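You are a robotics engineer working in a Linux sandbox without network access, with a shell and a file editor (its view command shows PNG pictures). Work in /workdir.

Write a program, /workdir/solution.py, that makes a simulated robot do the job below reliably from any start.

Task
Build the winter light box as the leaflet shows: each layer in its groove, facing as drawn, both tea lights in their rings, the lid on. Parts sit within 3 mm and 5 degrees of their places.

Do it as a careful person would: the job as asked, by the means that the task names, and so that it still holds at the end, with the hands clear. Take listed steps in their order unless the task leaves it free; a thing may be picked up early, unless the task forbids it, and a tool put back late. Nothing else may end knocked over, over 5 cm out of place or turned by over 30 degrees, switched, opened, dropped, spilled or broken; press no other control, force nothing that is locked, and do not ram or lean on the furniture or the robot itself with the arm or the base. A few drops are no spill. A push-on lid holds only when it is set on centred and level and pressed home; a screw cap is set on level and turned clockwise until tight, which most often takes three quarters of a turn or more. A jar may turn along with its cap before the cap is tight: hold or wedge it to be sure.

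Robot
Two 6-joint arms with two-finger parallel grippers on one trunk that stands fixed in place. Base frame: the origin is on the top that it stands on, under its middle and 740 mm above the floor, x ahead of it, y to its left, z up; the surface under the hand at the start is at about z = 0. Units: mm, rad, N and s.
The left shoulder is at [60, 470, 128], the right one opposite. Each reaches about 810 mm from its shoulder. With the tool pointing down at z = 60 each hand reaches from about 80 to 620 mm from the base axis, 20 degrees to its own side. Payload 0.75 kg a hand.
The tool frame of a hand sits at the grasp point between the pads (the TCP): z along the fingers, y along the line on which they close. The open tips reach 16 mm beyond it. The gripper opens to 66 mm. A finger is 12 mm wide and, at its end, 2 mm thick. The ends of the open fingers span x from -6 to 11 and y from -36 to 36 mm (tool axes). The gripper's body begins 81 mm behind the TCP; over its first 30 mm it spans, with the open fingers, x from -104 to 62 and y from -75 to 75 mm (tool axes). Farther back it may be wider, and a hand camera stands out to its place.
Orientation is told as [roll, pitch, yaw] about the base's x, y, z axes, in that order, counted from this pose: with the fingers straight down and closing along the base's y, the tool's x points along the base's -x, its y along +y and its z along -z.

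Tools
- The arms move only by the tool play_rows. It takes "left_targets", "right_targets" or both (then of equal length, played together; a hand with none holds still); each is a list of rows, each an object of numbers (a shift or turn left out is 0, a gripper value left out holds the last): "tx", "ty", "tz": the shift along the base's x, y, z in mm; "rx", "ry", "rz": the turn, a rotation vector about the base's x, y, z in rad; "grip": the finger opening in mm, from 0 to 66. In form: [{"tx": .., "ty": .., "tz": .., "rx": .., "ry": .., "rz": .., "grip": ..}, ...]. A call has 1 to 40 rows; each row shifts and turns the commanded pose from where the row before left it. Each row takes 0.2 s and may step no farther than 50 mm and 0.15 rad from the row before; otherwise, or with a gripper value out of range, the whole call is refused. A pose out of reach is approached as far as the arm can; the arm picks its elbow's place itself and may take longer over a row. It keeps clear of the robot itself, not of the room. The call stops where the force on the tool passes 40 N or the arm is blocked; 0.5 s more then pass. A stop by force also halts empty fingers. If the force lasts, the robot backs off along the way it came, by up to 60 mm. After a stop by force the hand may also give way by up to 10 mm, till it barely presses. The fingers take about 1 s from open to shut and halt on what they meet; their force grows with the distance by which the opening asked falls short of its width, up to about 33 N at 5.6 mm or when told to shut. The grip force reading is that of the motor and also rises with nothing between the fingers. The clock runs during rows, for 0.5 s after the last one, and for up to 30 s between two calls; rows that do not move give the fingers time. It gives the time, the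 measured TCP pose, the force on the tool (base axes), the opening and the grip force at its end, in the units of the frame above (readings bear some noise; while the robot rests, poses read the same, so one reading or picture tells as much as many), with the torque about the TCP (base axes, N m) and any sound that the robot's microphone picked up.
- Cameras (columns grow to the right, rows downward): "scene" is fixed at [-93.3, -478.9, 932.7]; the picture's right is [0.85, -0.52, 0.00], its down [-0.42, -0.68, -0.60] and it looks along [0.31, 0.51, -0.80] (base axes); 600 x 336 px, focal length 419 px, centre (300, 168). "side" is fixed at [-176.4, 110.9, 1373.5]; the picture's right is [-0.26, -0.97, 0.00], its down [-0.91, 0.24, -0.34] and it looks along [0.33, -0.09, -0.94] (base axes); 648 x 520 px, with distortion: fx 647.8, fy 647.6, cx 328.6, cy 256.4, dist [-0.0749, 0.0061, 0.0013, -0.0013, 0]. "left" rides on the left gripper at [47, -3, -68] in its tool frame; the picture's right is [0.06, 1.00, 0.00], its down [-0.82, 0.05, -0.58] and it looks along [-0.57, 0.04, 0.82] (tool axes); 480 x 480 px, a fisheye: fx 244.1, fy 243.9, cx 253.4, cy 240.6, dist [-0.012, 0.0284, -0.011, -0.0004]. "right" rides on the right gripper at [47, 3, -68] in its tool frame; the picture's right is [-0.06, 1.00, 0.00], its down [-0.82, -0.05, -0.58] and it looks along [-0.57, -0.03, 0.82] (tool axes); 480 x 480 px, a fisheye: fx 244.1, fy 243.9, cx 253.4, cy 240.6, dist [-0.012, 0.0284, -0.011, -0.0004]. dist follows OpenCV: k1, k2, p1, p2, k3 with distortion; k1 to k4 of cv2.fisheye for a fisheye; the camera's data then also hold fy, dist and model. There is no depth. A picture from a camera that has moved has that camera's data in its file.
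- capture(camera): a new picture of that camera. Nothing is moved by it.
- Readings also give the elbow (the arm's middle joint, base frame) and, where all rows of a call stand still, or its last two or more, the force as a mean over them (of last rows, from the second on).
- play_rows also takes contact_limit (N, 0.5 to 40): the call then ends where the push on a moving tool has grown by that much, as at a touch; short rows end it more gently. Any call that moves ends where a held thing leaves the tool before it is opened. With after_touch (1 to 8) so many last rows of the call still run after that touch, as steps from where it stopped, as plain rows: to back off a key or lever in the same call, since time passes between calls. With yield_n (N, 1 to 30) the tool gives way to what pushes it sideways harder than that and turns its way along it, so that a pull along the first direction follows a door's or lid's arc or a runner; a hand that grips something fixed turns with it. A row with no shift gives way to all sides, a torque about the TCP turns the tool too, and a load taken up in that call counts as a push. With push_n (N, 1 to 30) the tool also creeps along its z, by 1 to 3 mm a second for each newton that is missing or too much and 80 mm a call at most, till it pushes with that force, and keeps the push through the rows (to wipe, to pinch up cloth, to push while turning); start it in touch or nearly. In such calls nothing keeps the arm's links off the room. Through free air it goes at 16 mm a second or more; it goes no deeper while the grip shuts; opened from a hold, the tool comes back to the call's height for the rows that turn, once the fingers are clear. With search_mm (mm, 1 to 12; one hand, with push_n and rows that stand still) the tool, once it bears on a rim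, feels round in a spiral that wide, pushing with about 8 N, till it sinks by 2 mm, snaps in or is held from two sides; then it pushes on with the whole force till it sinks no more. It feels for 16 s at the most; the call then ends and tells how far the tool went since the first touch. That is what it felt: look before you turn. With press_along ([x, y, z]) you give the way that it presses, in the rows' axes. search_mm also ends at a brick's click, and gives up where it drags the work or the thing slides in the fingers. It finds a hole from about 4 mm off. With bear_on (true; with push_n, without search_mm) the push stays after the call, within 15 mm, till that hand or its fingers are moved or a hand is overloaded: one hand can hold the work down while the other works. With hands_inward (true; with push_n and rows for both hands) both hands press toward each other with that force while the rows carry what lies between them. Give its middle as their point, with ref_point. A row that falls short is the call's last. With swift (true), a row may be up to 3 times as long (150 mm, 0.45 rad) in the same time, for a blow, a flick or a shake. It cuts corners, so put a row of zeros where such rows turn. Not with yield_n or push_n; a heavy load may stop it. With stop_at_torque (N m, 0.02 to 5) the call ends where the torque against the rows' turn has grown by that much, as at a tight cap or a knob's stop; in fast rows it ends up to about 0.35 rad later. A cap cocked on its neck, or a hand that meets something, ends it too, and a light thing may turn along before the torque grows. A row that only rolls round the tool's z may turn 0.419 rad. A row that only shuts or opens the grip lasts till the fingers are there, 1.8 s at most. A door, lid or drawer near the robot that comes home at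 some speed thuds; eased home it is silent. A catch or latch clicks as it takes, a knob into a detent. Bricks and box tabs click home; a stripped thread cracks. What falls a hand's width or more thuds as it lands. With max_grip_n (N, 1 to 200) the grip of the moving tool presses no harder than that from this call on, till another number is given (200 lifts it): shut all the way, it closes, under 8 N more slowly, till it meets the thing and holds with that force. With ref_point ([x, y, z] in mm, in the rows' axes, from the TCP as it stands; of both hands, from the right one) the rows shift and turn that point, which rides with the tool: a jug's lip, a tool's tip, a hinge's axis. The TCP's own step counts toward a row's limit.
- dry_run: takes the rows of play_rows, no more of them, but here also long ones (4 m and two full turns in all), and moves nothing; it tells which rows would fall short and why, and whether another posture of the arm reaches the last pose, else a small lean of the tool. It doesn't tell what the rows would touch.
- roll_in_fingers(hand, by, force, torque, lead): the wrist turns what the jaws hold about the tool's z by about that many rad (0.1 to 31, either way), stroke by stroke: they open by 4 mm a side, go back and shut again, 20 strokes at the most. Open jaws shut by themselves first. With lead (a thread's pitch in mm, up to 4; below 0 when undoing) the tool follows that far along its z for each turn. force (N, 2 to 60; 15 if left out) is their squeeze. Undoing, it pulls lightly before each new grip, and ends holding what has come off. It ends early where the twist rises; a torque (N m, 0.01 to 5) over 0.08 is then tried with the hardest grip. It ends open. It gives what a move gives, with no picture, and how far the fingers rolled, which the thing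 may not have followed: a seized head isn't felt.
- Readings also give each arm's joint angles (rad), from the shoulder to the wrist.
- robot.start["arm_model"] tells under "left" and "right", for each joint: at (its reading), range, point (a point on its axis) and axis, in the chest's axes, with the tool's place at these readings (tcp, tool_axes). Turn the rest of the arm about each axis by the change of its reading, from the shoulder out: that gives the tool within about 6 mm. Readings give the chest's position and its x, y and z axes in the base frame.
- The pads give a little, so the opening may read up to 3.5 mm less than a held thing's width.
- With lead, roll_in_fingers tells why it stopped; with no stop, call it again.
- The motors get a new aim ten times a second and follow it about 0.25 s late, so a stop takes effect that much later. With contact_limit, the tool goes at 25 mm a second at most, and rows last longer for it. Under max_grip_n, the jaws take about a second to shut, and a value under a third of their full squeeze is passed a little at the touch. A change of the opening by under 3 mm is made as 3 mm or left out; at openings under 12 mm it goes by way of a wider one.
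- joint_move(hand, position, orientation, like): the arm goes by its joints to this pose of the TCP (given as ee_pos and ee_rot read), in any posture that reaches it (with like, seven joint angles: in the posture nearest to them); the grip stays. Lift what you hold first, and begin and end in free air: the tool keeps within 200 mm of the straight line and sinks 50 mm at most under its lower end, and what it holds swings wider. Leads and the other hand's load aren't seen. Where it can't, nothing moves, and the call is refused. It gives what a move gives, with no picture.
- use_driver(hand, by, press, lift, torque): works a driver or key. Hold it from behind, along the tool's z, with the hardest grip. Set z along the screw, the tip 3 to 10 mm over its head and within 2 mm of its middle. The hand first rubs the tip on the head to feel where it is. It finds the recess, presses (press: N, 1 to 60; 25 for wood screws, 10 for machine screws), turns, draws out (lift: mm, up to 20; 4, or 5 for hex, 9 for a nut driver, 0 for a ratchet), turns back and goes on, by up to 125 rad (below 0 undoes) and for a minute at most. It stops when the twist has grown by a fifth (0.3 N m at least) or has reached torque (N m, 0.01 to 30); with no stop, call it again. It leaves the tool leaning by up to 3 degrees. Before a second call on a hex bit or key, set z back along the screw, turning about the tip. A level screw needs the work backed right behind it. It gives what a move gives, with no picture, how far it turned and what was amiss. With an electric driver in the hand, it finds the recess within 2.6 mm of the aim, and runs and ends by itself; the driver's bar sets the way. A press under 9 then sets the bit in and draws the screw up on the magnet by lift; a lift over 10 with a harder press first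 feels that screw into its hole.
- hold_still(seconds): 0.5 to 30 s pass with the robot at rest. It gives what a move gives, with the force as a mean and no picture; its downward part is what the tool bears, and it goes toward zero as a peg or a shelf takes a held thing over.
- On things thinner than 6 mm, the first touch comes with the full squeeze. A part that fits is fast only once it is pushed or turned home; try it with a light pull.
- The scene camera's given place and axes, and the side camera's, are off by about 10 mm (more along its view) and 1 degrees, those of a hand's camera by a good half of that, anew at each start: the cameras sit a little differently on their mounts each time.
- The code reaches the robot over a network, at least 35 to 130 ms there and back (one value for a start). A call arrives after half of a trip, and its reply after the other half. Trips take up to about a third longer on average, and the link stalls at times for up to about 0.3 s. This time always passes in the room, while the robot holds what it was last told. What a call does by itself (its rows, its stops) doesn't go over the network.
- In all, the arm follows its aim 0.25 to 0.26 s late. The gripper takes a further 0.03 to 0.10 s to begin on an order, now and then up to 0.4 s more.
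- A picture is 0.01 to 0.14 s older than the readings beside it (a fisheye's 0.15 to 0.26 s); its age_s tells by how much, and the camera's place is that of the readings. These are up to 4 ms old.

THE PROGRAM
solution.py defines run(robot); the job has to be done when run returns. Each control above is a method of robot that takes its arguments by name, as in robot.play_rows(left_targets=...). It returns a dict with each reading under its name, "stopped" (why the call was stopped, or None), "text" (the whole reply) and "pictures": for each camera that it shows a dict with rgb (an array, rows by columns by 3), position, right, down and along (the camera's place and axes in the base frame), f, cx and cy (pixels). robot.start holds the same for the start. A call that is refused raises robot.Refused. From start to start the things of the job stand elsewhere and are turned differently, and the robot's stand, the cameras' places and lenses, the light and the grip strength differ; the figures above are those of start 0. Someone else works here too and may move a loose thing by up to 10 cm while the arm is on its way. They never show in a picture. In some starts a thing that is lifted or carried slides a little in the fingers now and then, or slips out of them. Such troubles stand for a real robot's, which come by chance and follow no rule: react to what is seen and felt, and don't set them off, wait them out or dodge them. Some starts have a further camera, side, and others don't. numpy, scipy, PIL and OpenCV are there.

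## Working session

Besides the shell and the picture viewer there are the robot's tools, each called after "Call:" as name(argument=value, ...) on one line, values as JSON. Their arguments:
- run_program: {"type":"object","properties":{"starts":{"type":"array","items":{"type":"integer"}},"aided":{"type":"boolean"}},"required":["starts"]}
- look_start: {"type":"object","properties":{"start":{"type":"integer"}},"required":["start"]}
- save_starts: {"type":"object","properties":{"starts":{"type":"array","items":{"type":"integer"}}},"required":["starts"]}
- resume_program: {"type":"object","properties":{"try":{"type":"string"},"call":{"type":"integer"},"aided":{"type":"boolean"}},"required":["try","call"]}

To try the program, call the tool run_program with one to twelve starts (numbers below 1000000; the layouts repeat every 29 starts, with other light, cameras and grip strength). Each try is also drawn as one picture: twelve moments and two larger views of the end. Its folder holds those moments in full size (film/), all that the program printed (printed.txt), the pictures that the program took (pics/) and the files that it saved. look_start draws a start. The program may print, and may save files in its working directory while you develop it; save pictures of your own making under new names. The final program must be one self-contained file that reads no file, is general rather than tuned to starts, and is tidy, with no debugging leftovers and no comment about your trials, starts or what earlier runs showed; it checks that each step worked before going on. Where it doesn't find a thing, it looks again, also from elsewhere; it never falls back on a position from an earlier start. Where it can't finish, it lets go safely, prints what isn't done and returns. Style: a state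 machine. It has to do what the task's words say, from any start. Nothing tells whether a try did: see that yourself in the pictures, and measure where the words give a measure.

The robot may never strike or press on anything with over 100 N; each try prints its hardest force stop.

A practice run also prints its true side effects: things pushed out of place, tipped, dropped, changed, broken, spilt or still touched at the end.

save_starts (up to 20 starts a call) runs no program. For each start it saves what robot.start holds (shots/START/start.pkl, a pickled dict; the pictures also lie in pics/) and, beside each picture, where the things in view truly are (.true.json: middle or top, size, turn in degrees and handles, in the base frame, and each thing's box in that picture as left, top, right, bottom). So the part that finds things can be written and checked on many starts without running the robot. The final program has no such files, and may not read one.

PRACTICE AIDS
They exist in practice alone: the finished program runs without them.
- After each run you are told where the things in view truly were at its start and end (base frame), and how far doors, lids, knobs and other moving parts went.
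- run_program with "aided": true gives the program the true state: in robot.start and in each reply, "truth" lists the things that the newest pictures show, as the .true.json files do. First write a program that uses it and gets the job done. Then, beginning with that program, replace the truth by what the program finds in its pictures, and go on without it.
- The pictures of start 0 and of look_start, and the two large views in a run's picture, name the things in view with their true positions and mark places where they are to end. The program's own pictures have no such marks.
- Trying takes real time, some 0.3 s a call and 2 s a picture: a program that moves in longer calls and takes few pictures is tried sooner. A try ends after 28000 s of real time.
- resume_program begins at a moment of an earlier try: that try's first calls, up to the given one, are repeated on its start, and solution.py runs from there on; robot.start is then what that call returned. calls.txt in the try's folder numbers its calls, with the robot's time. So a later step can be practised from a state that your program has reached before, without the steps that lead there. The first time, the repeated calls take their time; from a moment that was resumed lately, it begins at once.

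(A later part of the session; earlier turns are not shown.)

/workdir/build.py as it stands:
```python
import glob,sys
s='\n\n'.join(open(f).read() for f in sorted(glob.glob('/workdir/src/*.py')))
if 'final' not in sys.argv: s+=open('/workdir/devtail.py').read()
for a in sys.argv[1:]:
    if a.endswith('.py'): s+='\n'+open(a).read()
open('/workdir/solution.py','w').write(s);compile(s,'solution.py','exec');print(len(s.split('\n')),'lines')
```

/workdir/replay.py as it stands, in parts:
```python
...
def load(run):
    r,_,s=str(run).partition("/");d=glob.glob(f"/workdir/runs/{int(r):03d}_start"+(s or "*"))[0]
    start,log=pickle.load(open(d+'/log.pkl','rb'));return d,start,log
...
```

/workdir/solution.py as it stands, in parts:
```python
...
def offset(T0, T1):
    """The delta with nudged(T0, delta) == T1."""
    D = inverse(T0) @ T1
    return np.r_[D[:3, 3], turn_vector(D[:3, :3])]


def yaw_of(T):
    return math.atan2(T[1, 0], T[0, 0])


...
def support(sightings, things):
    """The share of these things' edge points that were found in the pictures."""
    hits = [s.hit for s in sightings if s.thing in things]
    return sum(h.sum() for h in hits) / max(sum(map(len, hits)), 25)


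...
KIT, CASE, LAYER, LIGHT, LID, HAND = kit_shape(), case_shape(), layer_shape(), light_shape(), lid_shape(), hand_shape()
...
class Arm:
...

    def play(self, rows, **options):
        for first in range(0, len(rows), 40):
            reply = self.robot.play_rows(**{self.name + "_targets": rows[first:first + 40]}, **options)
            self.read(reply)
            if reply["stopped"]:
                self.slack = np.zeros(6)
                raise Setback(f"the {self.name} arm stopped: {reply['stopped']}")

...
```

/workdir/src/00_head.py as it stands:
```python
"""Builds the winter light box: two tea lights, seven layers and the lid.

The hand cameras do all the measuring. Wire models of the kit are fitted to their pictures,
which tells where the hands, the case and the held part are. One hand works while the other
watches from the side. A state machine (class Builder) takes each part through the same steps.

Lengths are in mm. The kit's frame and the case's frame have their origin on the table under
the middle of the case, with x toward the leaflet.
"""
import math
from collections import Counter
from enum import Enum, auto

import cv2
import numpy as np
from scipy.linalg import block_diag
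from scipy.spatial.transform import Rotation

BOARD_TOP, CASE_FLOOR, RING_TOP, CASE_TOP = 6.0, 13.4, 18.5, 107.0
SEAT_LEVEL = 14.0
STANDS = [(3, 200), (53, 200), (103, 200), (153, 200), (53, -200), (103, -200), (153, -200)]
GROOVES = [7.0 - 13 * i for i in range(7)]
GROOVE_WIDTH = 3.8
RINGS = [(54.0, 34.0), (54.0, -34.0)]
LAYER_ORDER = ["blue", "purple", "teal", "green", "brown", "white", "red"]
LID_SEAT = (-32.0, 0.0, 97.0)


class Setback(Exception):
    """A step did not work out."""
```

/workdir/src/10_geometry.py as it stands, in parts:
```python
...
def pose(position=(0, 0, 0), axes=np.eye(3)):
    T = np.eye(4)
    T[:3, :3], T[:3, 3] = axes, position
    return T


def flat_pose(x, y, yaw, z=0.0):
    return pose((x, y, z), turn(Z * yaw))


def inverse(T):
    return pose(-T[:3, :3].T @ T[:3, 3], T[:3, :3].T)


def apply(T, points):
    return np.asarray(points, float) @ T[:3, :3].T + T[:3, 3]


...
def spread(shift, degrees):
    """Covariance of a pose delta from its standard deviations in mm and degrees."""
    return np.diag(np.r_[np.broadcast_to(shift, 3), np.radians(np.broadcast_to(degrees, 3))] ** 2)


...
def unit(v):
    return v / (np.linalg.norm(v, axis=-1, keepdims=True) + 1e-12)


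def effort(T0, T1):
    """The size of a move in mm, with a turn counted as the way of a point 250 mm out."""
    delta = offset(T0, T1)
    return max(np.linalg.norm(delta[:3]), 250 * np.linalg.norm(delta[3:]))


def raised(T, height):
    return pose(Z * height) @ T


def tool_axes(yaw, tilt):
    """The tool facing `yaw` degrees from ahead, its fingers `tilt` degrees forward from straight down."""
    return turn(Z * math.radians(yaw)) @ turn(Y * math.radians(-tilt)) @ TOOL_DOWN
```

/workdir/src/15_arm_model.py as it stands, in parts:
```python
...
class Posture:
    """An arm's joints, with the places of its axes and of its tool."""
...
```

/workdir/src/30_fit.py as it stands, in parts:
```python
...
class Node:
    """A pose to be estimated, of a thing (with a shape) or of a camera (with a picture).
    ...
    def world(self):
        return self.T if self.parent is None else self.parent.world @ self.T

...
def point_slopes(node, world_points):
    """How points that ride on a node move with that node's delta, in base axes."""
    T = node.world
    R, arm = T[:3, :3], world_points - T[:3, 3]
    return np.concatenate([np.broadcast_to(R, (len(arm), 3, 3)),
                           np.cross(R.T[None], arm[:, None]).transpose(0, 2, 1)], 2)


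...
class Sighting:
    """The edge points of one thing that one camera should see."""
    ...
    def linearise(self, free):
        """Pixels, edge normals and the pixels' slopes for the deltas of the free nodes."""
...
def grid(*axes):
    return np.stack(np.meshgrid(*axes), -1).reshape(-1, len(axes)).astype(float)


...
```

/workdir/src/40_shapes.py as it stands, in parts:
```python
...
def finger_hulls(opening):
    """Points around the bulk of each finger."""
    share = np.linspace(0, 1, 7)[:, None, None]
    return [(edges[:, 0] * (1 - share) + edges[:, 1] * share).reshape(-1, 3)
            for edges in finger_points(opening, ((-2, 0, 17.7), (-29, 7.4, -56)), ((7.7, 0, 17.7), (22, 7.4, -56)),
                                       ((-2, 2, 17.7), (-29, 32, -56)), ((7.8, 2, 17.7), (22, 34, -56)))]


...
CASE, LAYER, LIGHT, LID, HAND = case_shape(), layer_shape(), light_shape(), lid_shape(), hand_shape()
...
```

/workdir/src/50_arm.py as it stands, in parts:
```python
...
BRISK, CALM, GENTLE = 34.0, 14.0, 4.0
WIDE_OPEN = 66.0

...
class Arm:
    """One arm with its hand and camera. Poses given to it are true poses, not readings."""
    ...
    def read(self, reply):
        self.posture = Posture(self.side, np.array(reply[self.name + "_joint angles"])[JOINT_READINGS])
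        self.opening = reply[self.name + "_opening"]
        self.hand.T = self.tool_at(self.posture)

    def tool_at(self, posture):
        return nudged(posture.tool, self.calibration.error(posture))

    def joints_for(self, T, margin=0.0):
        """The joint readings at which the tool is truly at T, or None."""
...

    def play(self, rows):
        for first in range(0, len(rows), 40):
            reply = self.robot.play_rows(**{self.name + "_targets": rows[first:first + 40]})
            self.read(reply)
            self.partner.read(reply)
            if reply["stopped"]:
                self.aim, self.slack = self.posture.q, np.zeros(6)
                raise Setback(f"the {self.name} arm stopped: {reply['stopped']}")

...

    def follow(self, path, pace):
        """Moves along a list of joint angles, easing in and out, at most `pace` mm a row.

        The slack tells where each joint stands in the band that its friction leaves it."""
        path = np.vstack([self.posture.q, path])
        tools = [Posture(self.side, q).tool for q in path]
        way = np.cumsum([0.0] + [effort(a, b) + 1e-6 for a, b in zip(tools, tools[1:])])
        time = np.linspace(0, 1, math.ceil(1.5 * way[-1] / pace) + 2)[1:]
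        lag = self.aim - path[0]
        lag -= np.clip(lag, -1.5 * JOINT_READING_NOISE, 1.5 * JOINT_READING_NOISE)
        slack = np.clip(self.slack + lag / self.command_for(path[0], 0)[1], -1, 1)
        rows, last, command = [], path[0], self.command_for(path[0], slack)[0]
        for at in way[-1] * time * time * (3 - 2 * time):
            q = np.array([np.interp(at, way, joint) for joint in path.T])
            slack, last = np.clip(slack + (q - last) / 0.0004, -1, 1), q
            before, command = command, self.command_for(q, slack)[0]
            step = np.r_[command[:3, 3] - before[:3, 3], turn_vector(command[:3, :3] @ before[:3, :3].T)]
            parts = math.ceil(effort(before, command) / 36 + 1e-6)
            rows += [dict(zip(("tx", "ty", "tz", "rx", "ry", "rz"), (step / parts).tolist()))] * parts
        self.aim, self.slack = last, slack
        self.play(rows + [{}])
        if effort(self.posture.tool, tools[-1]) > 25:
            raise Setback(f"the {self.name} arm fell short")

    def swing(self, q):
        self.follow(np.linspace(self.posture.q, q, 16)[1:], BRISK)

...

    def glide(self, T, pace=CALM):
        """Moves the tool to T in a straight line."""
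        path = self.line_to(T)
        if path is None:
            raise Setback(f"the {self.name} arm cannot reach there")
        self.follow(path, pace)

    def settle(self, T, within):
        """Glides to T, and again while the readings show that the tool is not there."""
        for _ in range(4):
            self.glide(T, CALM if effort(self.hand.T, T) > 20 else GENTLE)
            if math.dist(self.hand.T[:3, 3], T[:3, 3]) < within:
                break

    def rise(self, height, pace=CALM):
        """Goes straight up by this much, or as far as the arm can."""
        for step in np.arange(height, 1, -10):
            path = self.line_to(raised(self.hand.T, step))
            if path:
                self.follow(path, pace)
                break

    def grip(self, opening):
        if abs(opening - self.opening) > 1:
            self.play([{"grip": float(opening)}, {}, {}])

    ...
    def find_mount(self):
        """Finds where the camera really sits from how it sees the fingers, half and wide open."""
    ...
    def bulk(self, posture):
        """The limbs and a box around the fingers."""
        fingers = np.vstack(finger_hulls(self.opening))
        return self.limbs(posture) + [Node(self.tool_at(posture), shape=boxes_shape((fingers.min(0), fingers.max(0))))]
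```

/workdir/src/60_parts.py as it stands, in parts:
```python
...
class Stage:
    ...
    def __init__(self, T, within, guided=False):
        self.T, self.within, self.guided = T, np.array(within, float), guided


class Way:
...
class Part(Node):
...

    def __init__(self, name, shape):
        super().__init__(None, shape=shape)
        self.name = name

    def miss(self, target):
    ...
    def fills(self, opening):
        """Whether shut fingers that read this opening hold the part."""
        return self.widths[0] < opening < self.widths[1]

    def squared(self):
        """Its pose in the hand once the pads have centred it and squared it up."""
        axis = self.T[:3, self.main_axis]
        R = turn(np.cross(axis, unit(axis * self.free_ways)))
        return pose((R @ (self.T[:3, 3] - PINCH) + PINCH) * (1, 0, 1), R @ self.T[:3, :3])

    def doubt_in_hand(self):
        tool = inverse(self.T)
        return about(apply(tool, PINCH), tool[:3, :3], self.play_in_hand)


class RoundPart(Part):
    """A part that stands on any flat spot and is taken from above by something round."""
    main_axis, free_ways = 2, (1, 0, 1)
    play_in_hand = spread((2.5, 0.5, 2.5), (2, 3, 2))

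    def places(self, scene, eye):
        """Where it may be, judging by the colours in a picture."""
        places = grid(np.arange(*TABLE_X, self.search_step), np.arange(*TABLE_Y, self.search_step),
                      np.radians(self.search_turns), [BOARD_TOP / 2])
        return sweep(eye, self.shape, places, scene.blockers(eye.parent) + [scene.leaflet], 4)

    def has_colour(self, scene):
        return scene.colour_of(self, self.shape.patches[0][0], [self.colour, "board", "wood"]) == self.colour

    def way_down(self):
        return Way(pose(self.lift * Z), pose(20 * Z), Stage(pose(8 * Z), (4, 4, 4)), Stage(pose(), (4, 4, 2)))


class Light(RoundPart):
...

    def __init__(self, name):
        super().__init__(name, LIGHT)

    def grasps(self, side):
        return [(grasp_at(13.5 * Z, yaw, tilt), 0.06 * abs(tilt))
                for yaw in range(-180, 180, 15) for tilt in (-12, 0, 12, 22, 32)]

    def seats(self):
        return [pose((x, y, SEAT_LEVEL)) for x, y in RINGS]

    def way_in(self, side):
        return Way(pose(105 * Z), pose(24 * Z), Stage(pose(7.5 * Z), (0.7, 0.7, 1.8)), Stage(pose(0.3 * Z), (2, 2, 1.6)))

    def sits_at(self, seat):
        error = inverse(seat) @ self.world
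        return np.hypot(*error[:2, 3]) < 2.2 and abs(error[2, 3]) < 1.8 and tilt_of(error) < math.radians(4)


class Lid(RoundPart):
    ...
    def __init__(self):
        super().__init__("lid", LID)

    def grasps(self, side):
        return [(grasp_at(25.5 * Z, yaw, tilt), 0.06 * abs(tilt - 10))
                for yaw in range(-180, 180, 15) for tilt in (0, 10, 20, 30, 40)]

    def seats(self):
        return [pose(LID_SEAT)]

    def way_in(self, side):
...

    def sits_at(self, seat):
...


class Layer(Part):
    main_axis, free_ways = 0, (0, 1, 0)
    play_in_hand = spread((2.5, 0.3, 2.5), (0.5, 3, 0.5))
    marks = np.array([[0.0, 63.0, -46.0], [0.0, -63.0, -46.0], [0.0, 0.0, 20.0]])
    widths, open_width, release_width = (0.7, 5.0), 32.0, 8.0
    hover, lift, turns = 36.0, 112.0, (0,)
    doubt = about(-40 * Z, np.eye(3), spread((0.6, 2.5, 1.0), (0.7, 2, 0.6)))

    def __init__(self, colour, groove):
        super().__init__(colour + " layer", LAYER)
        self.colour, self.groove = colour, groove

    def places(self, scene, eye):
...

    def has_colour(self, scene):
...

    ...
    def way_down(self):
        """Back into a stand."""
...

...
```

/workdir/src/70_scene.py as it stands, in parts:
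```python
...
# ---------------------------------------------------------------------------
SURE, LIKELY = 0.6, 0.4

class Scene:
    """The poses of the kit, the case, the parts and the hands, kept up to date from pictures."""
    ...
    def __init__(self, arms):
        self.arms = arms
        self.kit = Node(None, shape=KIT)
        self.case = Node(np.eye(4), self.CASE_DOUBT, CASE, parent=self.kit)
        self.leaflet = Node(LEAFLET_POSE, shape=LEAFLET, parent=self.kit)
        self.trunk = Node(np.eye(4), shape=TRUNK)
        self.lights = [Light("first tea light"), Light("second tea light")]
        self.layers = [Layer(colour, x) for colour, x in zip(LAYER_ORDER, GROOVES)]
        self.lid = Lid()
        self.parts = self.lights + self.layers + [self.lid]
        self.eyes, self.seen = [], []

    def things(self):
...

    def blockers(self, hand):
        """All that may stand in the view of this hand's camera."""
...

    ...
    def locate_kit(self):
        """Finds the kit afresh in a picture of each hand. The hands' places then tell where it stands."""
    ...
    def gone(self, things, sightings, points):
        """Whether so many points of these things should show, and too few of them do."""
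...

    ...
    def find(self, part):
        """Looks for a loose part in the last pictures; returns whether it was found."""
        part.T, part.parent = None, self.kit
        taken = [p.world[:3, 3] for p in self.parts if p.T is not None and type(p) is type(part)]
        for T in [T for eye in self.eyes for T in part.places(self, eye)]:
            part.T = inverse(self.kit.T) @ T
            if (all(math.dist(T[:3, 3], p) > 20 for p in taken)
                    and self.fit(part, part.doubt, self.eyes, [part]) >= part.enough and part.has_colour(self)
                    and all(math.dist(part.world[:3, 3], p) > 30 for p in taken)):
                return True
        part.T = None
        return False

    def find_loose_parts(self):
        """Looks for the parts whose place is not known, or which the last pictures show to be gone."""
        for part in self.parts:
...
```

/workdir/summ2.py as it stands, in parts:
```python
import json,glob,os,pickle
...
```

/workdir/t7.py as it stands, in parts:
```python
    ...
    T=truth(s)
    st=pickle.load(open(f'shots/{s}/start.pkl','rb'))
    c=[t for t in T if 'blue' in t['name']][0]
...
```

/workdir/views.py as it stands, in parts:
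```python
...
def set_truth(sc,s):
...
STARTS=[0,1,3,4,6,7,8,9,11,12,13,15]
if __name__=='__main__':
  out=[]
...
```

```bash
cd /workdir && sed -i 's/^SURE, LIKELY = 0.6, 0.4/CERTAIN, SURE, LIKELY = 0.68, 0.56, 0.4/; s/>= part.enough and/>= CERTAIN and/' src/70_scene.py && cat > src/75_plan.py <<'E'
# ---------------------------------------------------------------------------
# Choosing grasps, routes and places to watch from
# ---------------------------------------------------------------------------
class Obstacles:
    """All that one arm has to keep clear of; `tools` are the poses that the other hand will take."""

    def __init__(self, scene, arm, ignore=None, tools=None):
        other = arm.partner
        joints = [other.posture.q] if tools is None else [other.joints_for(tool) for tool in tools]
        nodes = [scene.trunk] + [n for q in joints if q is not None for n in other.bulk(Posture(other.side, q))]
        nodes += [t for t in scene.things() if t is not ignore and t is not arm.held]
        nodes += [scene.leaflet] if scene.things() else []
        into = np.array([inverse(n.world) for n in nodes for _ in n.shape.boxes])
        boxes = np.vstack([n.shape.boxes for n in nodes])
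        self.axes = into[:, :3, :3].reshape(-1, 3).T
        self.shift = (into[:, :3, 3] - boxes.mean(1)).ravel()
        self.half = (boxes[:, 1] - boxes[:, 0]) / 2
        self.arm = arm

    def distances(self, points):
        gaps = np.abs(points @ self.axes + self.shift).reshape(len(points), -1, 3) - self.half
        return np.linalg.norm(np.maximum(gaps, 0), axis=2).min(1)

    def clearance(self, posture, tool, body):
        """The room that is left around the forearm and the body (points that ride on the tool)."""
        hand = apply(tool, body)
        forearm = np.linspace(posture.joints[2], posture.joints[4], 9)
        distances = self.distances(np.vstack([forearm, hand]))
        above_table = np.minimum(hand[:len(HAND.points), 2].min() - BOARD_TOP, hand[:, 2].min() + 12)
        return min(distances[:9].min() - 40, distances[9:].min(), above_table)

    def cost(self, tools, body, room=1.0):
        """How awkward these poses of the tool are; infinite if one is out of reach or too tight."""
        total = 0.0
        for tool in tools:
            q = self.arm.joints_for(tool, 0.06)
            if q is None or q[4] < 0.3:
                return math.inf
            posture = Posture(self.arm.side, q)
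            clearance = self.clearance(posture, tool, body)
            if clearance < room or math.dist(posture.joints[4][:2], posture.joints[0][:2]) < 125:
                return math.inf
            total += (40 / min(clearance, 22) + 10 * max(0.0, 0.95 - q[2]) + 10 * max(0.0, q[2] - 2.7)
                      + 0.7 * abs(q[3]) + 0.4 * abs(q[5]))
        return total / len(tools)


def hand_points(opening, held=None):
    """Points on the hand, its fingers and what they hold, in the tool's axes."""
    return np.vstack([HAND.points, *finger_hulls(opening)] + ([apply(held.T, held.shape.points[::4])] if held else []))


class Plan:
    """Which arm takes a part, where it holds it, and by which way it brings it to a seat in `frame`."""

    def __init__(self, cost, arm=None, grasp=None, frame=None, seat=None, way=None):
        self.cost, self.arm, self.grasp, self.frame, self.seat, self.way = cost, arm, grasp, frame, seat, way

    def target(self, T=np.eye(4)):
        return self.frame.world @ self.seat @ T


class Planner:
    def __init__(self, scene):
        self.scene = scene

    def transfer(self, arm, part, start, frame, seats, failed=()):
        """The best plan for this arm to bring the part from `start` to one of the seats in the frame."""
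        obstacles = Obstacles(self.scene, arm, part, tools=[])
        in_case = frame is self.scene.case
        way = part.way_in(arm.side) if in_case else part.way_down()
        open_body, shut_body = hand_points(part.open_width), hand_points(part.release_width - 4)
        picks = []
        for grasp, penalty in part.grasps(arm.side):
            penalty += sum(4 for plan in failed if plan.arm is arm and effort(plan.grasp, grasp) < 30)
            picks.append((penalty + obstacles.cost([start @ grasp, raised(start @ grasp, part.lift)], open_body), grasp))
        known, best = {}, Plan(math.inf)
        for pick_cost, grasp in sorted(picks, key=lambda pick: pick[0]):
            if pick_cost >= best.cost:
                break
            for seat in [seat @ flat_pose(0, 0, math.radians(yaw)) for seat in seats for yaw in part.turns]:
                tools = [frame.world @ seat @ T @ grasp for T in (np.eye(4), way.near, way.over)]
                key = np.rint(tools[0] * 50).astype(int).tobytes()
                if key not in known:
                    known[key] = obstacles.cost(tools, shut_body)
                if pick_cost + known[key] < best.cost:
                    best = Plan(pick_cost + known[key], arm, grasp, frame, seat, way)
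        return best

    def plan(self, part, seats, failed):
        """The best plan to bring the part to one of the seats, avoiding grasps that have failed."""
        scene = self.scene
        best = min((self.transfer(arm, part, part.world, scene.case, seats, failed) for arm in scene.arms),
                   key=lambda plan: plan.cost)
        if best.arm is None:
            raise Setback(f"no way to take the {part.name} to its place")
        return best

    def travel(self, arm, tool):
        """Brings the tool to a pose by the clearest of a few routes, lower or higher."""
        start, goal = arm.posture.q, arm.joints_for(tool)
        if goal is None:
            raise Setback(f"the {arm.name} arm cannot reach there")
        if np.abs(goal - start).max() < 0.015:
            return
        obstacles, body = Obstacles(self.scene, arm), hand_points(arm.opening, arm.held)

        def above(q, height):
            higher = joints_for(arm.side, raised(Posture(arm.side, q).tool, height), 0.08)
            return q - np.array([0, height / 450, 0, 0, 0, 0]) if higher is None else higher

        def leg_cost(a, b, touch_cost=1e5):
            count = math.ceil(np.abs((b - a) * (500, 500, 400, 250, 250, 120)).max() / 18)
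            postures = [Posture(arm.side, q) for q in np.linspace(a, b, count + 1)[1:]]
            clearances = np.array([obstacles.clearance(p, arm.tool_at(p), body) for p in postures])
            return count + (np.maximum(30 - clearances, 0) ** 2).sum() / 10 + touch_cost * (clearances < 1).sum()

        heights = (0, 50, 110, 180)
        ups = [(above(start, h), leg_cost(start, above(start, h), 1e3)) for h in heights]
        downs = [(above(goal, h), leg_cost(above(goal, h), goal)) for h in heights]
        least, route = 1e5, None
        for (up, up_cost), (down, down_cost) in sorted([(u, d) for u in ups for d in downs], key=lambda r: r[0][1] + r[1][1]):
            if up_cost + down_cost < least and (cost := up_cost + down_cost + leg_cost(up, down)) < least:
                least, route = cost, (up, down, goal)
        if route is None:
            raise Setback(f"no clear route for the {arm.name} arm")
        for q in route:
            if np.abs(q - start).max() > 0.005:
                arm.swing(q)
                start = q

    def park(self, arm):
        rest = pose((290, 430 * arm.side, 270), tool_axes(0, 0))
        if effort(arm.hand.T, rest) > 40:
            self.travel(arm, rest)

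    def watch_pose(self, worker, tools):
        """The pose from which the other hand's camera adds most to what the worker's own camera tells."""
        scene, part, watcher = self.scene, worker.held, worker.partner
        obstacles, body = Obstacles(scene, watcher, tools=tools), hand_points(WIDE_OPEN)
        focus = apply(part.world, part.marks).mean(0) - 15 * Z
        thing = Node(part.world, shape=part.shape)

        def information(arm, tool):
            eye = Node(tool @ arm.mount, picture=arm.lens)
            others = [n for n in scene.blockers(arm.hand) if n is not part] + [thing]
            total = block_diag(np.linalg.inv(spread(3, 0.5)), np.zeros((6, 6)))
            for seen in (thing, scene.case):
                _, normal, J = Sighting(eye, seen, others).linearise([eye, thing])
                rows = np.einsum("ni,nij->nj", normal, J)
                total += rows.T @ rows / 4
            return total[6:, 6:] - total[6:, :6] @ np.linalg.solve(total[:6, :6], total[:6, 6:])

        known = information(worker, worker.hand.T) / 4 + np.linalg.inv(spread(4, 3))
        slopes = point_slopes(thing, apply(thing.T, part.marks))
        least, best = math.inf, None
        for yaw, tilt, distance in grid(range(-180, 180, 20), (25, 40, 55), (170, 215, 265)):
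            axes = tool_axes(yaw, tilt)
            tool = pose(focus - axes @ (watcher.mount[:3, 3] + distance * unit(np.array([-0.12, 0, 1]))), axes)
            awkward = obstacles.cost([tool], body, room=28)
            if awkward < 8:
                cov = np.linalg.inv(known + information(watcher, tool))
                doubt = np.einsum("nij,jk,nik->", slopes, cov, slopes) * (1 + 0.15 * awkward)
                if doubt < least:
                    least, best = doubt, tool
        return best
E
cat > t12.py <<'E'
"""offline plan feasibility over the layouts"""
from views import *
class Stub:
    def __init__(s,start): s.start=start
def scene(s):
    st=pickle.load(open(f'shots/{s}/start.pkl','rb'))
    arms=[Arm(Stub(st),n) for n in ('left','right')];arms[0].partner,arms[1].partner=arms[1],arms[0]
    sc=Scene(arms);set_truth(sc,s);return sc
if __name__=='__main__':
  for s in range(int(sys.argv[1]),int(sys.argv[2])):
    sc=scene(s);pl=Planner(sc);out='%2d case %s '%(s,sc.kit.T[:2,3].round());t0=time.time()
    for l in sc.lights:
        out+=' L%s'%l.world[:2,3].astype(int)+str([[round(pl.transfer(a,l,l.world,sc.case,[seat]).cost) if pl.transfer(a,l,l.world,sc.case,[seat]).arm else '-' for seat in l.seats()] for a in sc.arms]).replace("'",'').replace(' ','')
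    for l,seat in zip(sc.lights,l.seats()): l.T,l.parent=seat,sc.case
    for p in sc.layers+[sc.lid]:
        c=[pl.transfer(a,p,p.world,sc.case,p.seats()) for a in sc.arms]
        out+=' '+p.name[:2]+'/'.join('%.0f'%x.cost if x.arm else '-' for x in c)
        p.T,p.parent=p.seats()[0],sc.case
    print(out,'%.0fs'%(time.time()-t0))
E
(python t12.py 0 15 > /tmp/a.txt & python t12.py 15 29 > /tmp/b.txt; wait); cat /tmp/a.txt /tmp/b.txt
```

```text
 0 case [225.  30.]  L[126 328][[5,5],[-,-]] L[170 249][[5,6],[-,-]] bl5/- pu-/10 te10/- gr13/10 br10/- wh10/31 re15/10 li10/4 3s
 1 case [225.  30.]  L[105 315][[5,5],[-,-]] L[139 160][[5,6],[-,-]] bl5/- pu-/10 te10/- gr13/10 br10/- wh10/31 re15/10 li6/4 3s
 2 case [225. -20.]  L[180 185][[6,7],[13,13]] L[185 112][[10,9],[27,28]] bl5/10 pu-/10 te10/13 gr-/10 br10/- wh10/13 re-/10 li-/5 3s
 3 case [175. -20.]  L[209 289][[6,6],[-,-]] L[ 70 103][[7,7],[-,-]] bl5/8 pu-/10 te10/12 gr-/10 br11/- wh-/12 re-/10 li-/5 3s
 4 case [175.  30.]  L[177 334][[6,6],[-,-]] L[106 332][[5,5],[-,-]] bl5/- pu15/10 te10/16 gr11/10 br10/- wh10/- re12/- li9/5 3s
 5 case [275. -70.]  L[172  80][[7,8],[6,6]] L[173 249][[7,9],[-,-]] bl5/9 pu-/11 te10/12 gr-/11 br10/- wh10/11 re-/11 li-/5 4s
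 6 case [325. -20.]  L[274 281][[7,8],[-,-]] L[ 207 -158][[15,11],[7,5]] bl5/- pu-/11 te10/- gr-/11 br10/- wh10/31 re-/10 li-/5 3s
 7 case [275.  80.]  L[221 416][[5,5],[-,-]] L[194 248][[5,5],[-,-]] bl6/- pu-/10 te11/- gr12/10 br11/- wh11/- re13/10 li4/5 3s
 8 case [275. -70.]  L[215  61][[9,9],[8,8]] L[340 244][[8,9],[-,-]] bl5/9 pu-/11 te10/12 gr-/11 br10/- wh10/11 re-/11 li-/4 3s
 9 case [225.  30.]  L[104  82][[7,7],[16,8]] L[167 353][[5,5],[-,-]] bl5/- pu-/10 te10/- gr13/10 br10/- wh10/31 re15/10 li-/5 3s
10 case [225. -20.]  L[185 300][[5,6],[-,-]] L[123 169][[5,6],[8,9]] bl5/10 pu-/10 te10/13 gr-/10 br10/- wh10/13 re-/10 li9/5 3s
11 case [ 275. -120.]  L[322 192][[12,-],[-,-]] L[232 183][[11,-],[13,13]] bl5/7 pu-/11 te10/10 gr-/11 br10/14 wh10/10 re-/11 li-/5 2s
12 case [175.  30.]  L[ 82 215][[5,5],[17,17]] L[ 61 142][[5,5],[18,17]] bl5/- pu15/10 te10/16 gr11/10 br10/- wh10/- re12/- li15/5 3s
13 case [275. -70.]  L[190 188][[7,9],[8,9]] L[ 228 -191][[-,-],[5,5]] bl5/9 pu-/11 te10/12 gr-/11 br10/- wh10/11 re-/11 li-/5 3s
14 case [225. -20.]  L[129 213][[5,6],[11,11]] L[124 110][[5,6],[7,8]] bl5/10 pu-/10 te10/13 gr-/10 br10/- wh10/13 re-/10 li-/5 4s
15 case [175. -20.]  L[218 283][[6,6],[-,-]] L[380 262][[8,8],[-,-]] bl5/8 pu-/10 te10/12 gr-/10 br11/- wh-/12 re-/10 li-/5 3s
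16 case [225.  30.]  L[187 232][[7,7],[-,-]] L[204 337][[5,5],[-,-]] bl5/- pu-/10 te10/- gr13/10 br10/- wh10/31 re15/10 li10/4 3s
17 case [225. -20.]  L[274 294][[5,7],[-,-]] L[110 168][[5,6],[8,8]] bl5/10 pu-/10 te10/13 gr-/10 br10/- wh10/13 re-/10 li8/5 4s
18 case [275. -70.]  L[344 234][[8,9],[-,-]] L[214 132][[8,9],[8,8]] bl5/9 pu-/11 te10/12 gr-/11 br10/- wh10/11 re-/11 li-/5 3s
19 case [275.  30.]  L[217 314][[5,6],[-,-]] L[174 186][[5,6],[-,-]] bl5/- pu-/10 te11/- gr15/10 br10/- wh10/- re-/10 li7/5 3s
20 case [225. -20.]  L[119 249][[5,6],[-,-]] L[155  90][[7,7],[10,10]] bl5/10 pu-/10 te10/13 gr-/10 br10/- wh10/13 re-/10 li10/4 3s
21 case [325.  80.]  L[209 355][[5,5],[-,-]] L[209 266][[5,5],[-,-]] bl6/- pu-/10 te11/- gr14/10 br11/- wh11/- re-/10 li6/7 3s
22 case [225. -20.]  L[186 252][[6,7],[-,-]] L[189 163][[7,7],[17,18]] bl5/10 pu-/10 te10/13 gr-/10 br10/- wh10/13 re-/10 li-/4 3s
23 case [325. -20.]  L[228 240][[7,8],[-,-]] L[245  96][[7,8],[26,27]] bl5/- pu-/11 te10/- gr-/11 br10/- wh10/31 re-/10 li-/4 3s
24 case [225. -20.]  L[284 287][[6,7],[-,-]] L[187 105][[11,11],[13,13]] bl5/10 pu-/10 te10/13 gr-/10 br10/- wh10/13 re-/10 li16/5 3s
25 case [225. -20.]  L[142 318][[5,7],[-,-]] L[130 137][[5,6],[8,9]] bl5/10 pu-/10 te10/13 gr-/10 br10/- wh10/13 re-/10 li-/5 4s
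26 case [275. -70.]  L[179  93][[7,9],[6,7]] L[292 240][[8,9],[-,-]] bl5/9 pu-/11 te10/12 gr-/11 br10/- wh10/11 re-/11 li-/4 3s
27 case [325. -20.]  L[263 308][[7,8],[-,-]] L[211 149][[7,8],[8,9]] bl5/- pu-/11 te10/- gr-/11 br10/- wh10/31 re-/10 li-/5 3s
28 case [325.  30.]  L[283 342][[5,7],[-,-]] L[206 124][[6,7],[9,13]] bl5/- pu-/10 te11/- gr-/10 br11/- wh11/- re-/10 li-/5 3s
```

```bash
cd /workdir && python - <<'E'
def sub(f,a,b,n=1):
    s=open(f).read();assert s.count(a)>=1,(f,a);open(f,'w').write(s.replace(a,b) if n==0 else s.replace(a,b,n))
sub('src/00_head.py','from collections import Counter\n','from collections import Counter\nfrom contextlib import suppress\n')
f='src/50_arm.py'
sub(f,'def play(self, rows):','def play(self, rows, **options):')
sub(f,'rows[first:first + 40]})','rows[first:first + 40]}, **options)')
sub(f,'def follow(self, path, pace):','def follow(self, path, pace, **options):')
sub(f,'self.play(rows + [{}])','self.play(rows + [{}], **options)')
sub(f,'def glide(self, T, pace=CALM):','def glide(self, T, pace=CALM, **options):')
sub(f,'''cannot reach there")
        self.follow(path, pace)''','''cannot reach there")
        self.follow(path, pace, **options)''')
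f='src/60_parts.py'
sub(f,'''    def __init__(self, name, shape):
        super().__init__(None, shape=shape)
        self.name = name
''','''    def __init__(self, name, shape, seat):
        super().__init__(None, shape=shape)
        self.name, self.seat = name, pose(seat)
''')
sub(f,'''    def __init__(self, name):
        super().__init__(name, LIGHT)
''','''    def __init__(self, name, ring):
        super().__init__(name, LIGHT, (*ring, SEAT_LEVEL))
''')
sub(f,'''    def seats(self):
        return [pose((x, y, SEAT_LEVEL)) for x, y in RINGS]

''','')
sub(f,'super().__init__("lid", LID)','super().__init__("lid", LID, LID_SEAT)')
sub(f,'''    def seats(self):
        return [pose(LID_SEAT)]

''','')
sub(f,'''        super().__init__(colour + " layer", LAYER)
        self.colour, self.groove = colour, groove
''','''        super().__init__(colour + " layer", LAYER, (groove, 0, SEAT_LEVEL + 46))
        self.colour = colour
''')
sub(f,'''    def seats(self):
        return [pose((self.groove, 0, SEAT_LEVEL + 46))]

''','')
sub(f,'''    play_in_hand = spread((2.5, 0.5, 2.5), (2, 3, 2))
''','''    play_in_hand = spread((2.5, 0.5, 2.5), (2, 3, 2))
    stopovers = [pose(place) for place in grid((-45, 135), range(-160, 161, 80), [BOARD_TOP])]
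''')
sub(f,'''    play_in_hand = spread((2.5, 0.3, 2.5), (0.5, 3, 0.5))
''','''    play_in_hand = spread((2.5, 0.3, 2.5), (0.5, 3, 0.5))
    stopovers = []
''')
f='src/70_scene.py'
sub(f,'[Light("first tea light"), Light("second tea light")]','[Light("left tea light", RINGS[0]), Light("right tea light", RINGS[1])]')
sub(f,'''        for T in [T for eye in self.eyes for T in part.places(self, eye)]:''','''        for T in [T for eye in self.eyes for T in part.places(self, eye)] + [self.case.world @ part.seat]:''')
s=open(f).read()
s+='''
    def pair_lights(self):
        """Gives the left ring to the loose light that stands farther left."""
        left, right = self.lights
        if all(light.T is not None and light.parent is self.kit for light in self.lights) and left.T[1, 3] < right.T[1, 3]:
            left.T, right.T = right.T, left.T

    def seated(self, part):
        """Whether the part is in its seat; from then on it goes with the case."""
        if part.T is not None and part.parent is self.kit and part.sits_at(self.case.world @ part.seat):
            part.T, part.parent = part.seat, self.case
        return part.parent is self.case
'''
open(f,'w').write(s)
f='src/75_plan.py'
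s=open(f).read()
a=s.index('class Plan:');b=s.index('    def travel(')
s=s[:a]+'''class Plan:
    """Which arm takes a part, how it holds it, and by which way it brings it to a seat in `frame`."""

    def __init__(self, cost, arm=None, grasp=None, opening=None, frame=None, seat=None, way=None):
        self.cost, self.arm, self.grasp, self.opening = cost, arm, grasp, opening
        self.frame, self.seat, self.way = frame, seat, way
        self.setbacks = 0

    def target(self, T):
        return self.frame.world @ self.seat @ T


class Planner:
    """Chooses how the arms go about the work without touching anything else."""

    def __init__(self, scene):
        self.scene = scene

    def transfer(self, part, start, frame, seat, opening, failed):
        """The best plan to bring the part from `start` to a seat in the frame."""
        open_body, shut_body = hand_points(opening), hand_points(part.release_width - 4)
        best = Plan(math.inf)
        for arm in self.scene.arms:
            obstacles, known, picks = Obstacles(self.scene, arm, part, tools=[]), {}, []
            way = part.way_in(arm.side) if frame is self.scene.case else part.way_down()
            for grasp, cost in part.grasps(arm.side):
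                cost += sum(3 for plan in failed if plan.arm is arm and effort(plan.grasp, grasp) < 30)
                picks.append((cost + obstacles.cost([start @ grasp, raised(start @ grasp, part.lift)], open_body), grasp))
            for pick_cost, grasp in sorted(picks, key=lambda pick: pick[0]):
                for yaw in part.turns if pick_cost < best.cost else ():
                    turned = seat @ flat_pose(0, 0, math.radians(yaw))
                    tools = [frame.world @ turned @ T @ grasp for T in (np.eye(4), way.near, way.over)]
                    key = np.rint(tools[0] * 50).astype(int).tobytes()
                    if key not in known:
                        known[key] = obstacles.cost(tools, shut_body)
                    if pick_cost + known[key] < best.cost:
                        best = Plan(pick_cost + known[key], arm, grasp, opening, frame, turned, way)
        return best

    def plan(self, part, failed):
        """A plan to bring the part to its seat or, failing that, to a free spot from where it can go on."""
        scene = self.scene
        for opening in (part.open_width, part.release_width + 1):
            plan = self.transfer(part, part.world, scene.case, part.seat, opening, failed)
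            if plan.arm:
                return plan
        obstacles = Obstacles(scene, scene.arms[0], part, tools=[])
        for spot in part.stopovers:
            there = scene.kit.world @ spot
            if (obstacles.distances(apply(there, part.shape.points)).min() > 8
                    and self.transfer(part, there, scene.case, part.seat, part.open_width, []).arm):
                plan = self.transfer(part, part.world, scene.kit, spot, part.open_width, failed)
                if plan.arm:
                    return plan
        raise Setback(f"there is no way to take the {part.name} to its place")

'''+s[b:]
open(f,'w').write(s)
E
cat > src/80_machine.py <<'E'
# ---------------------------------------------------------------------------
# The state machine
# ---------------------------------------------------------------------------
class State(Enum):
    SURVEY = auto()
    CHOOSE = auto()
    SEEK = auto()
    APPROACH = auto()
    GRASP = auto()
    CARRY = auto()
    ALIGN = auto()
    INSERT = auto()
    RELEASE = auto()
    CHECK = auto()
    INSPECT = auto()
    RECOVER = auto()
    GIVE_UP = auto()
    DONE = auto()


# Where the left hand looks from, as x, y, z and yaw; the right hand mirrors them.
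LOOKOUTS = [(200, 250, 290, -90), (250, 200, 300, 0), (360, 260, 290, -120), (230, 150, 270, -60), (380, 400, 290, -30)]
SETBACKS_PER_PART, SETBACKS_PER_GRASP = 20, 6


def lookout(arm, index):
    x, y, z, yaw = LOOKOUTS[index % len(LOOKOUTS)]
    return pose((x, y * arm.side, z), tool_axes(yaw * arm.side, 0))


class Builder:
    """Takes the parts in the leaflet's order; each state's method returns the next state."""

    def __init__(self, robot):
        left, right = self.arms = [Arm(robot, "left"), Arm(robot, "right")]
        left.partner, right.partner = right, left
        self.scene = Scene(self.arms)
        self.planner = Planner(self.scene)
        self.troubles = (Setback, robot.Refused, np.linalg.LinAlgError)
        self.setbacks = Counter()
        self.part = self.plan = self.origin = None
        self.lookers, self.failed_plans = [], []

    def run(self):
        state = State.SURVEY
        while state is not State.DONE:
            try:
                state = getattr(self, state.name.lower())()
            except self.troubles as trouble:
                print(f"Setback in {state.name}: {trouble}")
                self.setbacks[self.part] += 1
                state = State.RECOVER if self.setbacks[self.part] < SETBACKS_PER_PART else State.GIVE_UP

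    def survey(self):
        """Both hands look down on the table and find the kit and its parts."""
        for arm in self.arms:
            self.planner.travel(arm, lookout(arm, self.setbacks[None]))
            arm.find_mount()
        self.scene.locate_kit()
        self.scene.look(self.arms)
        self.scene.find_loose_parts()
        self.scene.pair_lights()
        return State.CHOOSE

    def choose(self):
        """Picks the first part that is not in its seat."""
        part = next((part for part in self.scene.parts if not self.scene.seated(part)), None)
        if part is not self.part:
            self.part, self.failed_plans = part, []
        self.plan = None
        if part is None:
            return State.INSPECT
        return State.SEEK if part.T is None else State.APPROACH

    def seek(self):
        """Looks for the part from one lookout after another."""
        for index in range(len(LOOKOUTS)):
            for arm in self.arms:
                with suppress(Setback):
                    self.planner.travel(arm, lookout(arm, index))
                    arm.grip(WIDE_OPEN)
                    self.scene.look([arm])
                    if self.scene.find(self.part):
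                        return State.CHOOSE
        print(f"The {self.part.name} is not to be found.")
        return State.GIVE_UP

    def approach(self):
        """Chooses a grasp and brings the open fingers down around the part, looking on the way."""
        part, scene = self.part, self.scene
        self.plan = self.planner.plan(part, self.failed_plans)
        arm, grasp = self.plan.arm, self.plan.grasp
        self.planner.park(arm.partner)
        self.planner.travel(arm, raised(part.world @ grasp, part.hover))
        arm.grip(self.plan.opening)
        for height, leeway, within in ((14, 12, 4.0), (0, 6, 1.3)):
            expected = part.world
            if scene.look([arm], part, part.doubt) < LIKELY or not part.has_colour(scene):
                scene.find(part)
            if part.T is None or np.abs(part.miss(expected)).max() > leeway:
                raise Setback(f"the {part.name} is not where it was")
            if scene.seated(part):
                return State.CHOOSE
            arm.settle(raised(part.world @ grasp, height), within)
        return State.GRASP

    def grasp(self):
        """Shuts the fingers, lifts the part and sees how it lies in them."""
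        part, arm = self.part, self.plan.arm
        arm.grip(0)
        if not part.fills(arm.opening):
            raise Setback(f"the fingers missed the {part.name}")
        self.origin = part.T
        part.T, part.parent, arm.held = inverse(arm.hand.T) @ part.world, arm.hand, part
        arm.rise(part.lift)
        self.lookers = [arm]
        self.watch()
        self.scene.find_loose_parts()
        return State.CARRY

    def carry(self):
        """Brings the part over its seat, and the other hand to where it can watch."""
        arm, way = self.plan.arm, self.plan.way
        self.lookers = [arm]
        self.planner.travel(arm, self.tool_for(way.over))
        self.watch()
        if np.abs(self.miss(way.over)).max() > 12:
            raise Setback(f"the {self.part.name} is not over its seat")
        arm.glide(self.tool_for(way.near))
        place = self.planner.watch_pose(arm, [self.tool_for(T) for T in (way.over, way.near, np.eye(4))])
        if place is not None:
            self.planner.travel(arm.partner, place)
            arm.partner.grip(WIDE_OPEN)
            self.lookers.append(arm.partner)
        self.watch()
        return State.ALIGN

    def align(self):
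        """Corrects until the part hangs squarely just short of its seat."""
        if not any(self.step_to(self.plan.way.lined_up) for _ in range(12)):
            raise Setback(f"the {self.part.name} does not line up")
        return State.INSERT

    def insert(self):
        """Lowers the part stage by stage; it has snagged if it stays too high."""
        for stage in self.plan.way.stages:
            for _ in range(4):
                if self.step_to(stage):
                    break
                if self.miss(stage.T)[:, 2].max() > stage.snag:
                    raise Setback(f"the {self.part.name} has snagged")
        return State.RELEASE

    def release(self):
        """Opens the fingers a little and draws them straight up."""
        part, arm = self.part, self.plan.arm
        arm.grip(part.release_width)
        self.let_go(inverse(self.scene.kit.T) @ part.world)
        arm.rise(14, GENTLE)
        arm.rise(part.hover - 14)
        return State.CHECK

    def check(self):
        """Looks, from two heights if need be, whether the part has stayed where it was put."""
        part, scene = self.part, self.scene
        put = part.T
        for height in (0, 25):
            self.plan.arm.rise(height)
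            part.T = put
            seen = scene.look(self.lookers, part, part.doubt) >= LIKELY
            if seen and (self.plan.frame is scene.kit or scene.seated(part)):
                return State.CHOOSE
        if not seen:
            scene.find(part)
        raise Setback(f"the {part.name} does not sit right")

    def inspect(self):
        """With the hands clear, looks whether all that can be seen is still in its seat."""
        for arm in self.arms:
            self.planner.park(arm)
        for arm in self.arms:
            self.planner.travel(arm, lookout(arm, 0))
            arm.grip(WIDE_OPEN)
        self.scene.look(self.arms)
        for part in self.scene.parts:
            if self.scene.gone([part], self.scene.seen, 40) and not (self.scene.find(part) and self.scene.seated(part)):
                raise Setback(f"the {part.name} has left its seat")
        print("The light box is built.")
        return State.DONE

    def recover(self):
        """Gets the working hand clear and goes on from the step that suits what it holds."""
        part, plan = self.part, self.plan
        if plan and plan.arm.held and plan.arm.opening < EMPTY:
            self.let_go(None)
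        if plan and plan.arm.held:
            plan.setbacks += 1
            if plan.setbacks > 2 * SETBACKS_PER_GRASP:
                return State.GIVE_UP
            plan.arm.rise(-self.miss(plan.way.near)[:, 2].min())
            if plan.setbacks == SETBACKS_PER_GRASP:
                self.failed_plans.append(plan)
                plan.frame, plan.seat, plan.way = self.scene.kit, self.origin, part.way_down()
            return State.ALIGN if len(self.lookers) == 2 and plan.setbacks % 3 else State.CARRY
        if plan:
            self.plan = None
            self.failed_plans.append(plan)
            plan.arm.grip(max(plan.arm.opening, part.release_width))
            plan.arm.rise(part.hover)
        return State.SURVEY if self.scene.kit.T is None or self.setbacks[part] % 8 == 0 else State.CHOOSE

    def give_up(self):
        """Sets down what is held where it came from, gets the hands clear and tells what is left."""
        part = self.part
        for arm in self.arms:
            if arm.held:
                with suppress(*self.troubles):
                    self.planner.travel(arm, raised(self.scene.kit.T @ self.origin @ inverse(part.T), part.lift))
                with suppress(*self.troubles):
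                    lowest = apply(part.world, part.marks)[:, 2].min()
                    arm.glide(raised(arm.hand.T, BOARD_TOP - lowest), GENTLE, contact_limit=8)
                with suppress(*self.troubles):
                    arm.grip(part.release_width)
                    self.let_go(None)
                    arm.rise(part.hover)
            with suppress(*self.troubles):
                self.planner.park(arm)
        left = [part.name for part in self.scene.parts if part.parent is not self.scene.case]
        print("Not done:", ", ".join(left) or "the last look at the box")
        return State.DONE

    def tool_for(self, T):
        """The tool's pose that holds the part at this pose relative to its seat."""
        return self.plan.target(T) @ inverse(self.part.T)

    def miss(self, T):
        return self.part.miss(self.plan.target(T))

    def let_go(self, T):
        """Notes that the part is out of the hand, at this pose in the kit's frame."""
        self.part.T, self.part.parent, self.plan.arm.held = T, self.scene.kit, None

    def watch(self, guided=False):
        """Measures how the part lies in the hand, and where the hand is."""
        part = self.part
        if self.plan.arm.opening < EMPTY:
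            raise Setback(f"the {part.name} has slipped out")
        if guided:
            self.scene.look(self.lookers)
            return
        part.T = before = part.squared()
        if self.scene.look(self.lookers, part, part.doubt_in_hand()) < LIKELY:
            part.T = before
            raise Setback(f"the {part.name} is not seen in the fingers")

    def step_to(self, stage):
        """Moves the part toward a stage; returns whether the pictures then show it there."""
        self.plan.arm.glide(self.tool_for(stage.T), GENTLE)
        self.watch(stage.guided)
        return bool(np.all(np.abs(self.miss(stage.T)) < stage.within))


def run(robot):
    Builder(robot).run()
E
python - <<'E'
def sub(f,a,b,n=1):
    s=open(f).read();assert s.count(a)>=1,(f,a);open(f,'w').write(s.replace(a,b) if n==0 else s.replace(a,b,n))
sub('/workdir/src/50_arm.py','WIDE_OPEN = 66.0','WIDE_OPEN, EMPTY = 66.0, 0.7')
sub('/workdir/src/60_parts.py','(0.7, 5.0), 32.0','(EMPTY, 5.0), 32.0')
sub('/workdir/src/60_parts.py','''np.array(within, float), guided
''','''np.array(within, float), guided
        self.snag = 7.0 if guided else max(3.3, within[2] + 1)
''')
E
cat > devtail.py <<'E'


# ======== development only ========
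import pickle, time as _time, traceback, builtins
np.set_printoptions(precision=2, suppress=True, linewidth=220)
DETAIL = []
def note(*a): DETAIL.append(' '.join(map(str, a))); ECHO[0] and builtins.print(*a)
def print(*a):
    DETAIL.append(' '.join(map(str, a))); builtins.print(f'[{len(REC[0].log)}]', *a)
ECHO, REC, HOOK = [False], [None], [None]
def deg(d): return np.r_[d[:3], np.degrees(d[3:])]
class Recorder:
    def __init__(s, robot):
        s.r = robot; s.start = robot.start; s.Refused = robot.Refused; s.log = []; s.t = 0
    def __getattr__(s, name):
        def call(**kw):
            o = getattr(s.r, name)(**kw)
            keep = dict(o)
            if o.get('pictures'):
                keep['pictures'] = {c: {**p, 'rgb': cv2.imencode('.png', np.asarray(p['rgb'], np.uint8))[1]} for c, p in o['pictures'].items()}
            s.log.append((name, kw, keep)); s.t = o.get('time_s', s.t)
            for line in o['text'].split('\n'):
                if line and not line.startswith(('time_s', 'left_', 'right_', 'chest', 'left joints', 'right joints', 'taken', 'truth')): print('>>', line[:200])
            return o
        return call
def _wrap_look(f):
    def look(self, arms, part=None, doubt=None):
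        t0 = _time.process_time(); before = [a.hand.T for a in arms]; pT = part.T if part else None
        try: return f(self, arms, part, doubt)
        finally:
            n = len(REC[0].log)
            out = f'   look#{n}'
            for arm, e, b in zip(arms, self.eyes, before):
                S = [s for s in self.seen if s.camera is e]
                g = lambda th: '%.2f/%d' % (support(S, th), sum(len(s.hit) for s in S if s.thing in th))
                d = deg(offset(b, arm.hand.T))
                out += f' | {arm.name[0]} {np.linalg.norm(d[:3]):.1f},{np.linalg.norm(d[3:]):.1f} k{g([self.kit])} c{g([self.case])} p{g([part])}'
            c = self.case.T
            out += f' | c {c[0,3]:.1f} {c[1,3]:.1f} {math.degrees(yaw_of(c)):.1f}'
            if part and pT is not None and part.T is not None: out += ' dp ' + ' '.join('%.1f' % v for v in deg(offset(pT, part.T)))
            note(out)
            if HOOK[0]: HOOK[0](self, n, part)
    return look
Scene.look = _wrap_look(Scene.look)
def _wrap_find(f):
    def find(self, part):
        r = f(self, part); note('   find', part.name, r and part.world[:3, 3].round(1)); return r
    return find
Scene.find = _wrap_find(Scene.find)
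def _wrap_seated(f):
    def seated(self, part):
        T = part.world if part.T is not None and part.parent is self.kit else None
        r = f(self, part)
        if T is not None:
            d = deg(offset(self.case.world @ part.seat, T))
            if np.linalg.norm(d[:3]) < 30: note('   SITS', part.name, r, d.round(1))
        return r
    return seated
Scene.seated = _wrap_seated(Scene.seated)
def _wrap_state(name, f):
    def g(self):
        if name != 'choose': note(f'== {name} {self.part.name if self.part else ""} call {len(REC[0].log)} t={REC[0].t} open {[a.opening for a in self.arms]}')
        r = f(self)
        if name == 'approach' and self.plan:
            T = self.plan.target(self.plan.grasp)
            note('   plan', self.plan.arm.name, 'cost %.1f' % self.plan.cost, 'seat', self.plan.seat[:3, 3], 'tool z', T[:3, 2], 'x', T[:3, 0])
        return r
    return g
for _s in State:
    if hasattr(Builder, _s.name.lower()): setattr(Builder, _s.name.lower(), _wrap_state(_s.name.lower(), getattr(Builder, _s.name.lower())))
def _wrap_step(f):
    def step_to(self, stage):
        r = f(self, stage)
        note('      stage z %.1f' % stage.T[2, 3], 'miss', ' '.join(str(v.round(1)) for v in self.miss(stage.T)), 'OK' if r else '')
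        return r
    return step_to
Builder.step_to = _wrap_step(Builder.step_to)
_run = run
def run(robot):
    rec = REC[0] = Recorder(robot); ECHO[0] = type(robot).__name__ == 'Replay'
    try: _run(rec)
    except Exception: print(traceback.format_exc())
    print('cpu %.0f t %.0f' % (_time.process_time(), rec.t))
    if not ECHO[0]:
        pickle.dump((robot.start, rec.log), open('log.pkl', 'wb')); open('detail.txt', 'w').write('\n'.join(DETAIL) + '\n')
E
python build.py; cat > fake.py <<'E'
"""smoke test of the first calls with run 11's pictures is not possible (other order); just import"""
G={};exec(open('solution.py').read(),G);print('ok')
E
python fake.py
```

```text
1732 lines
ok
```

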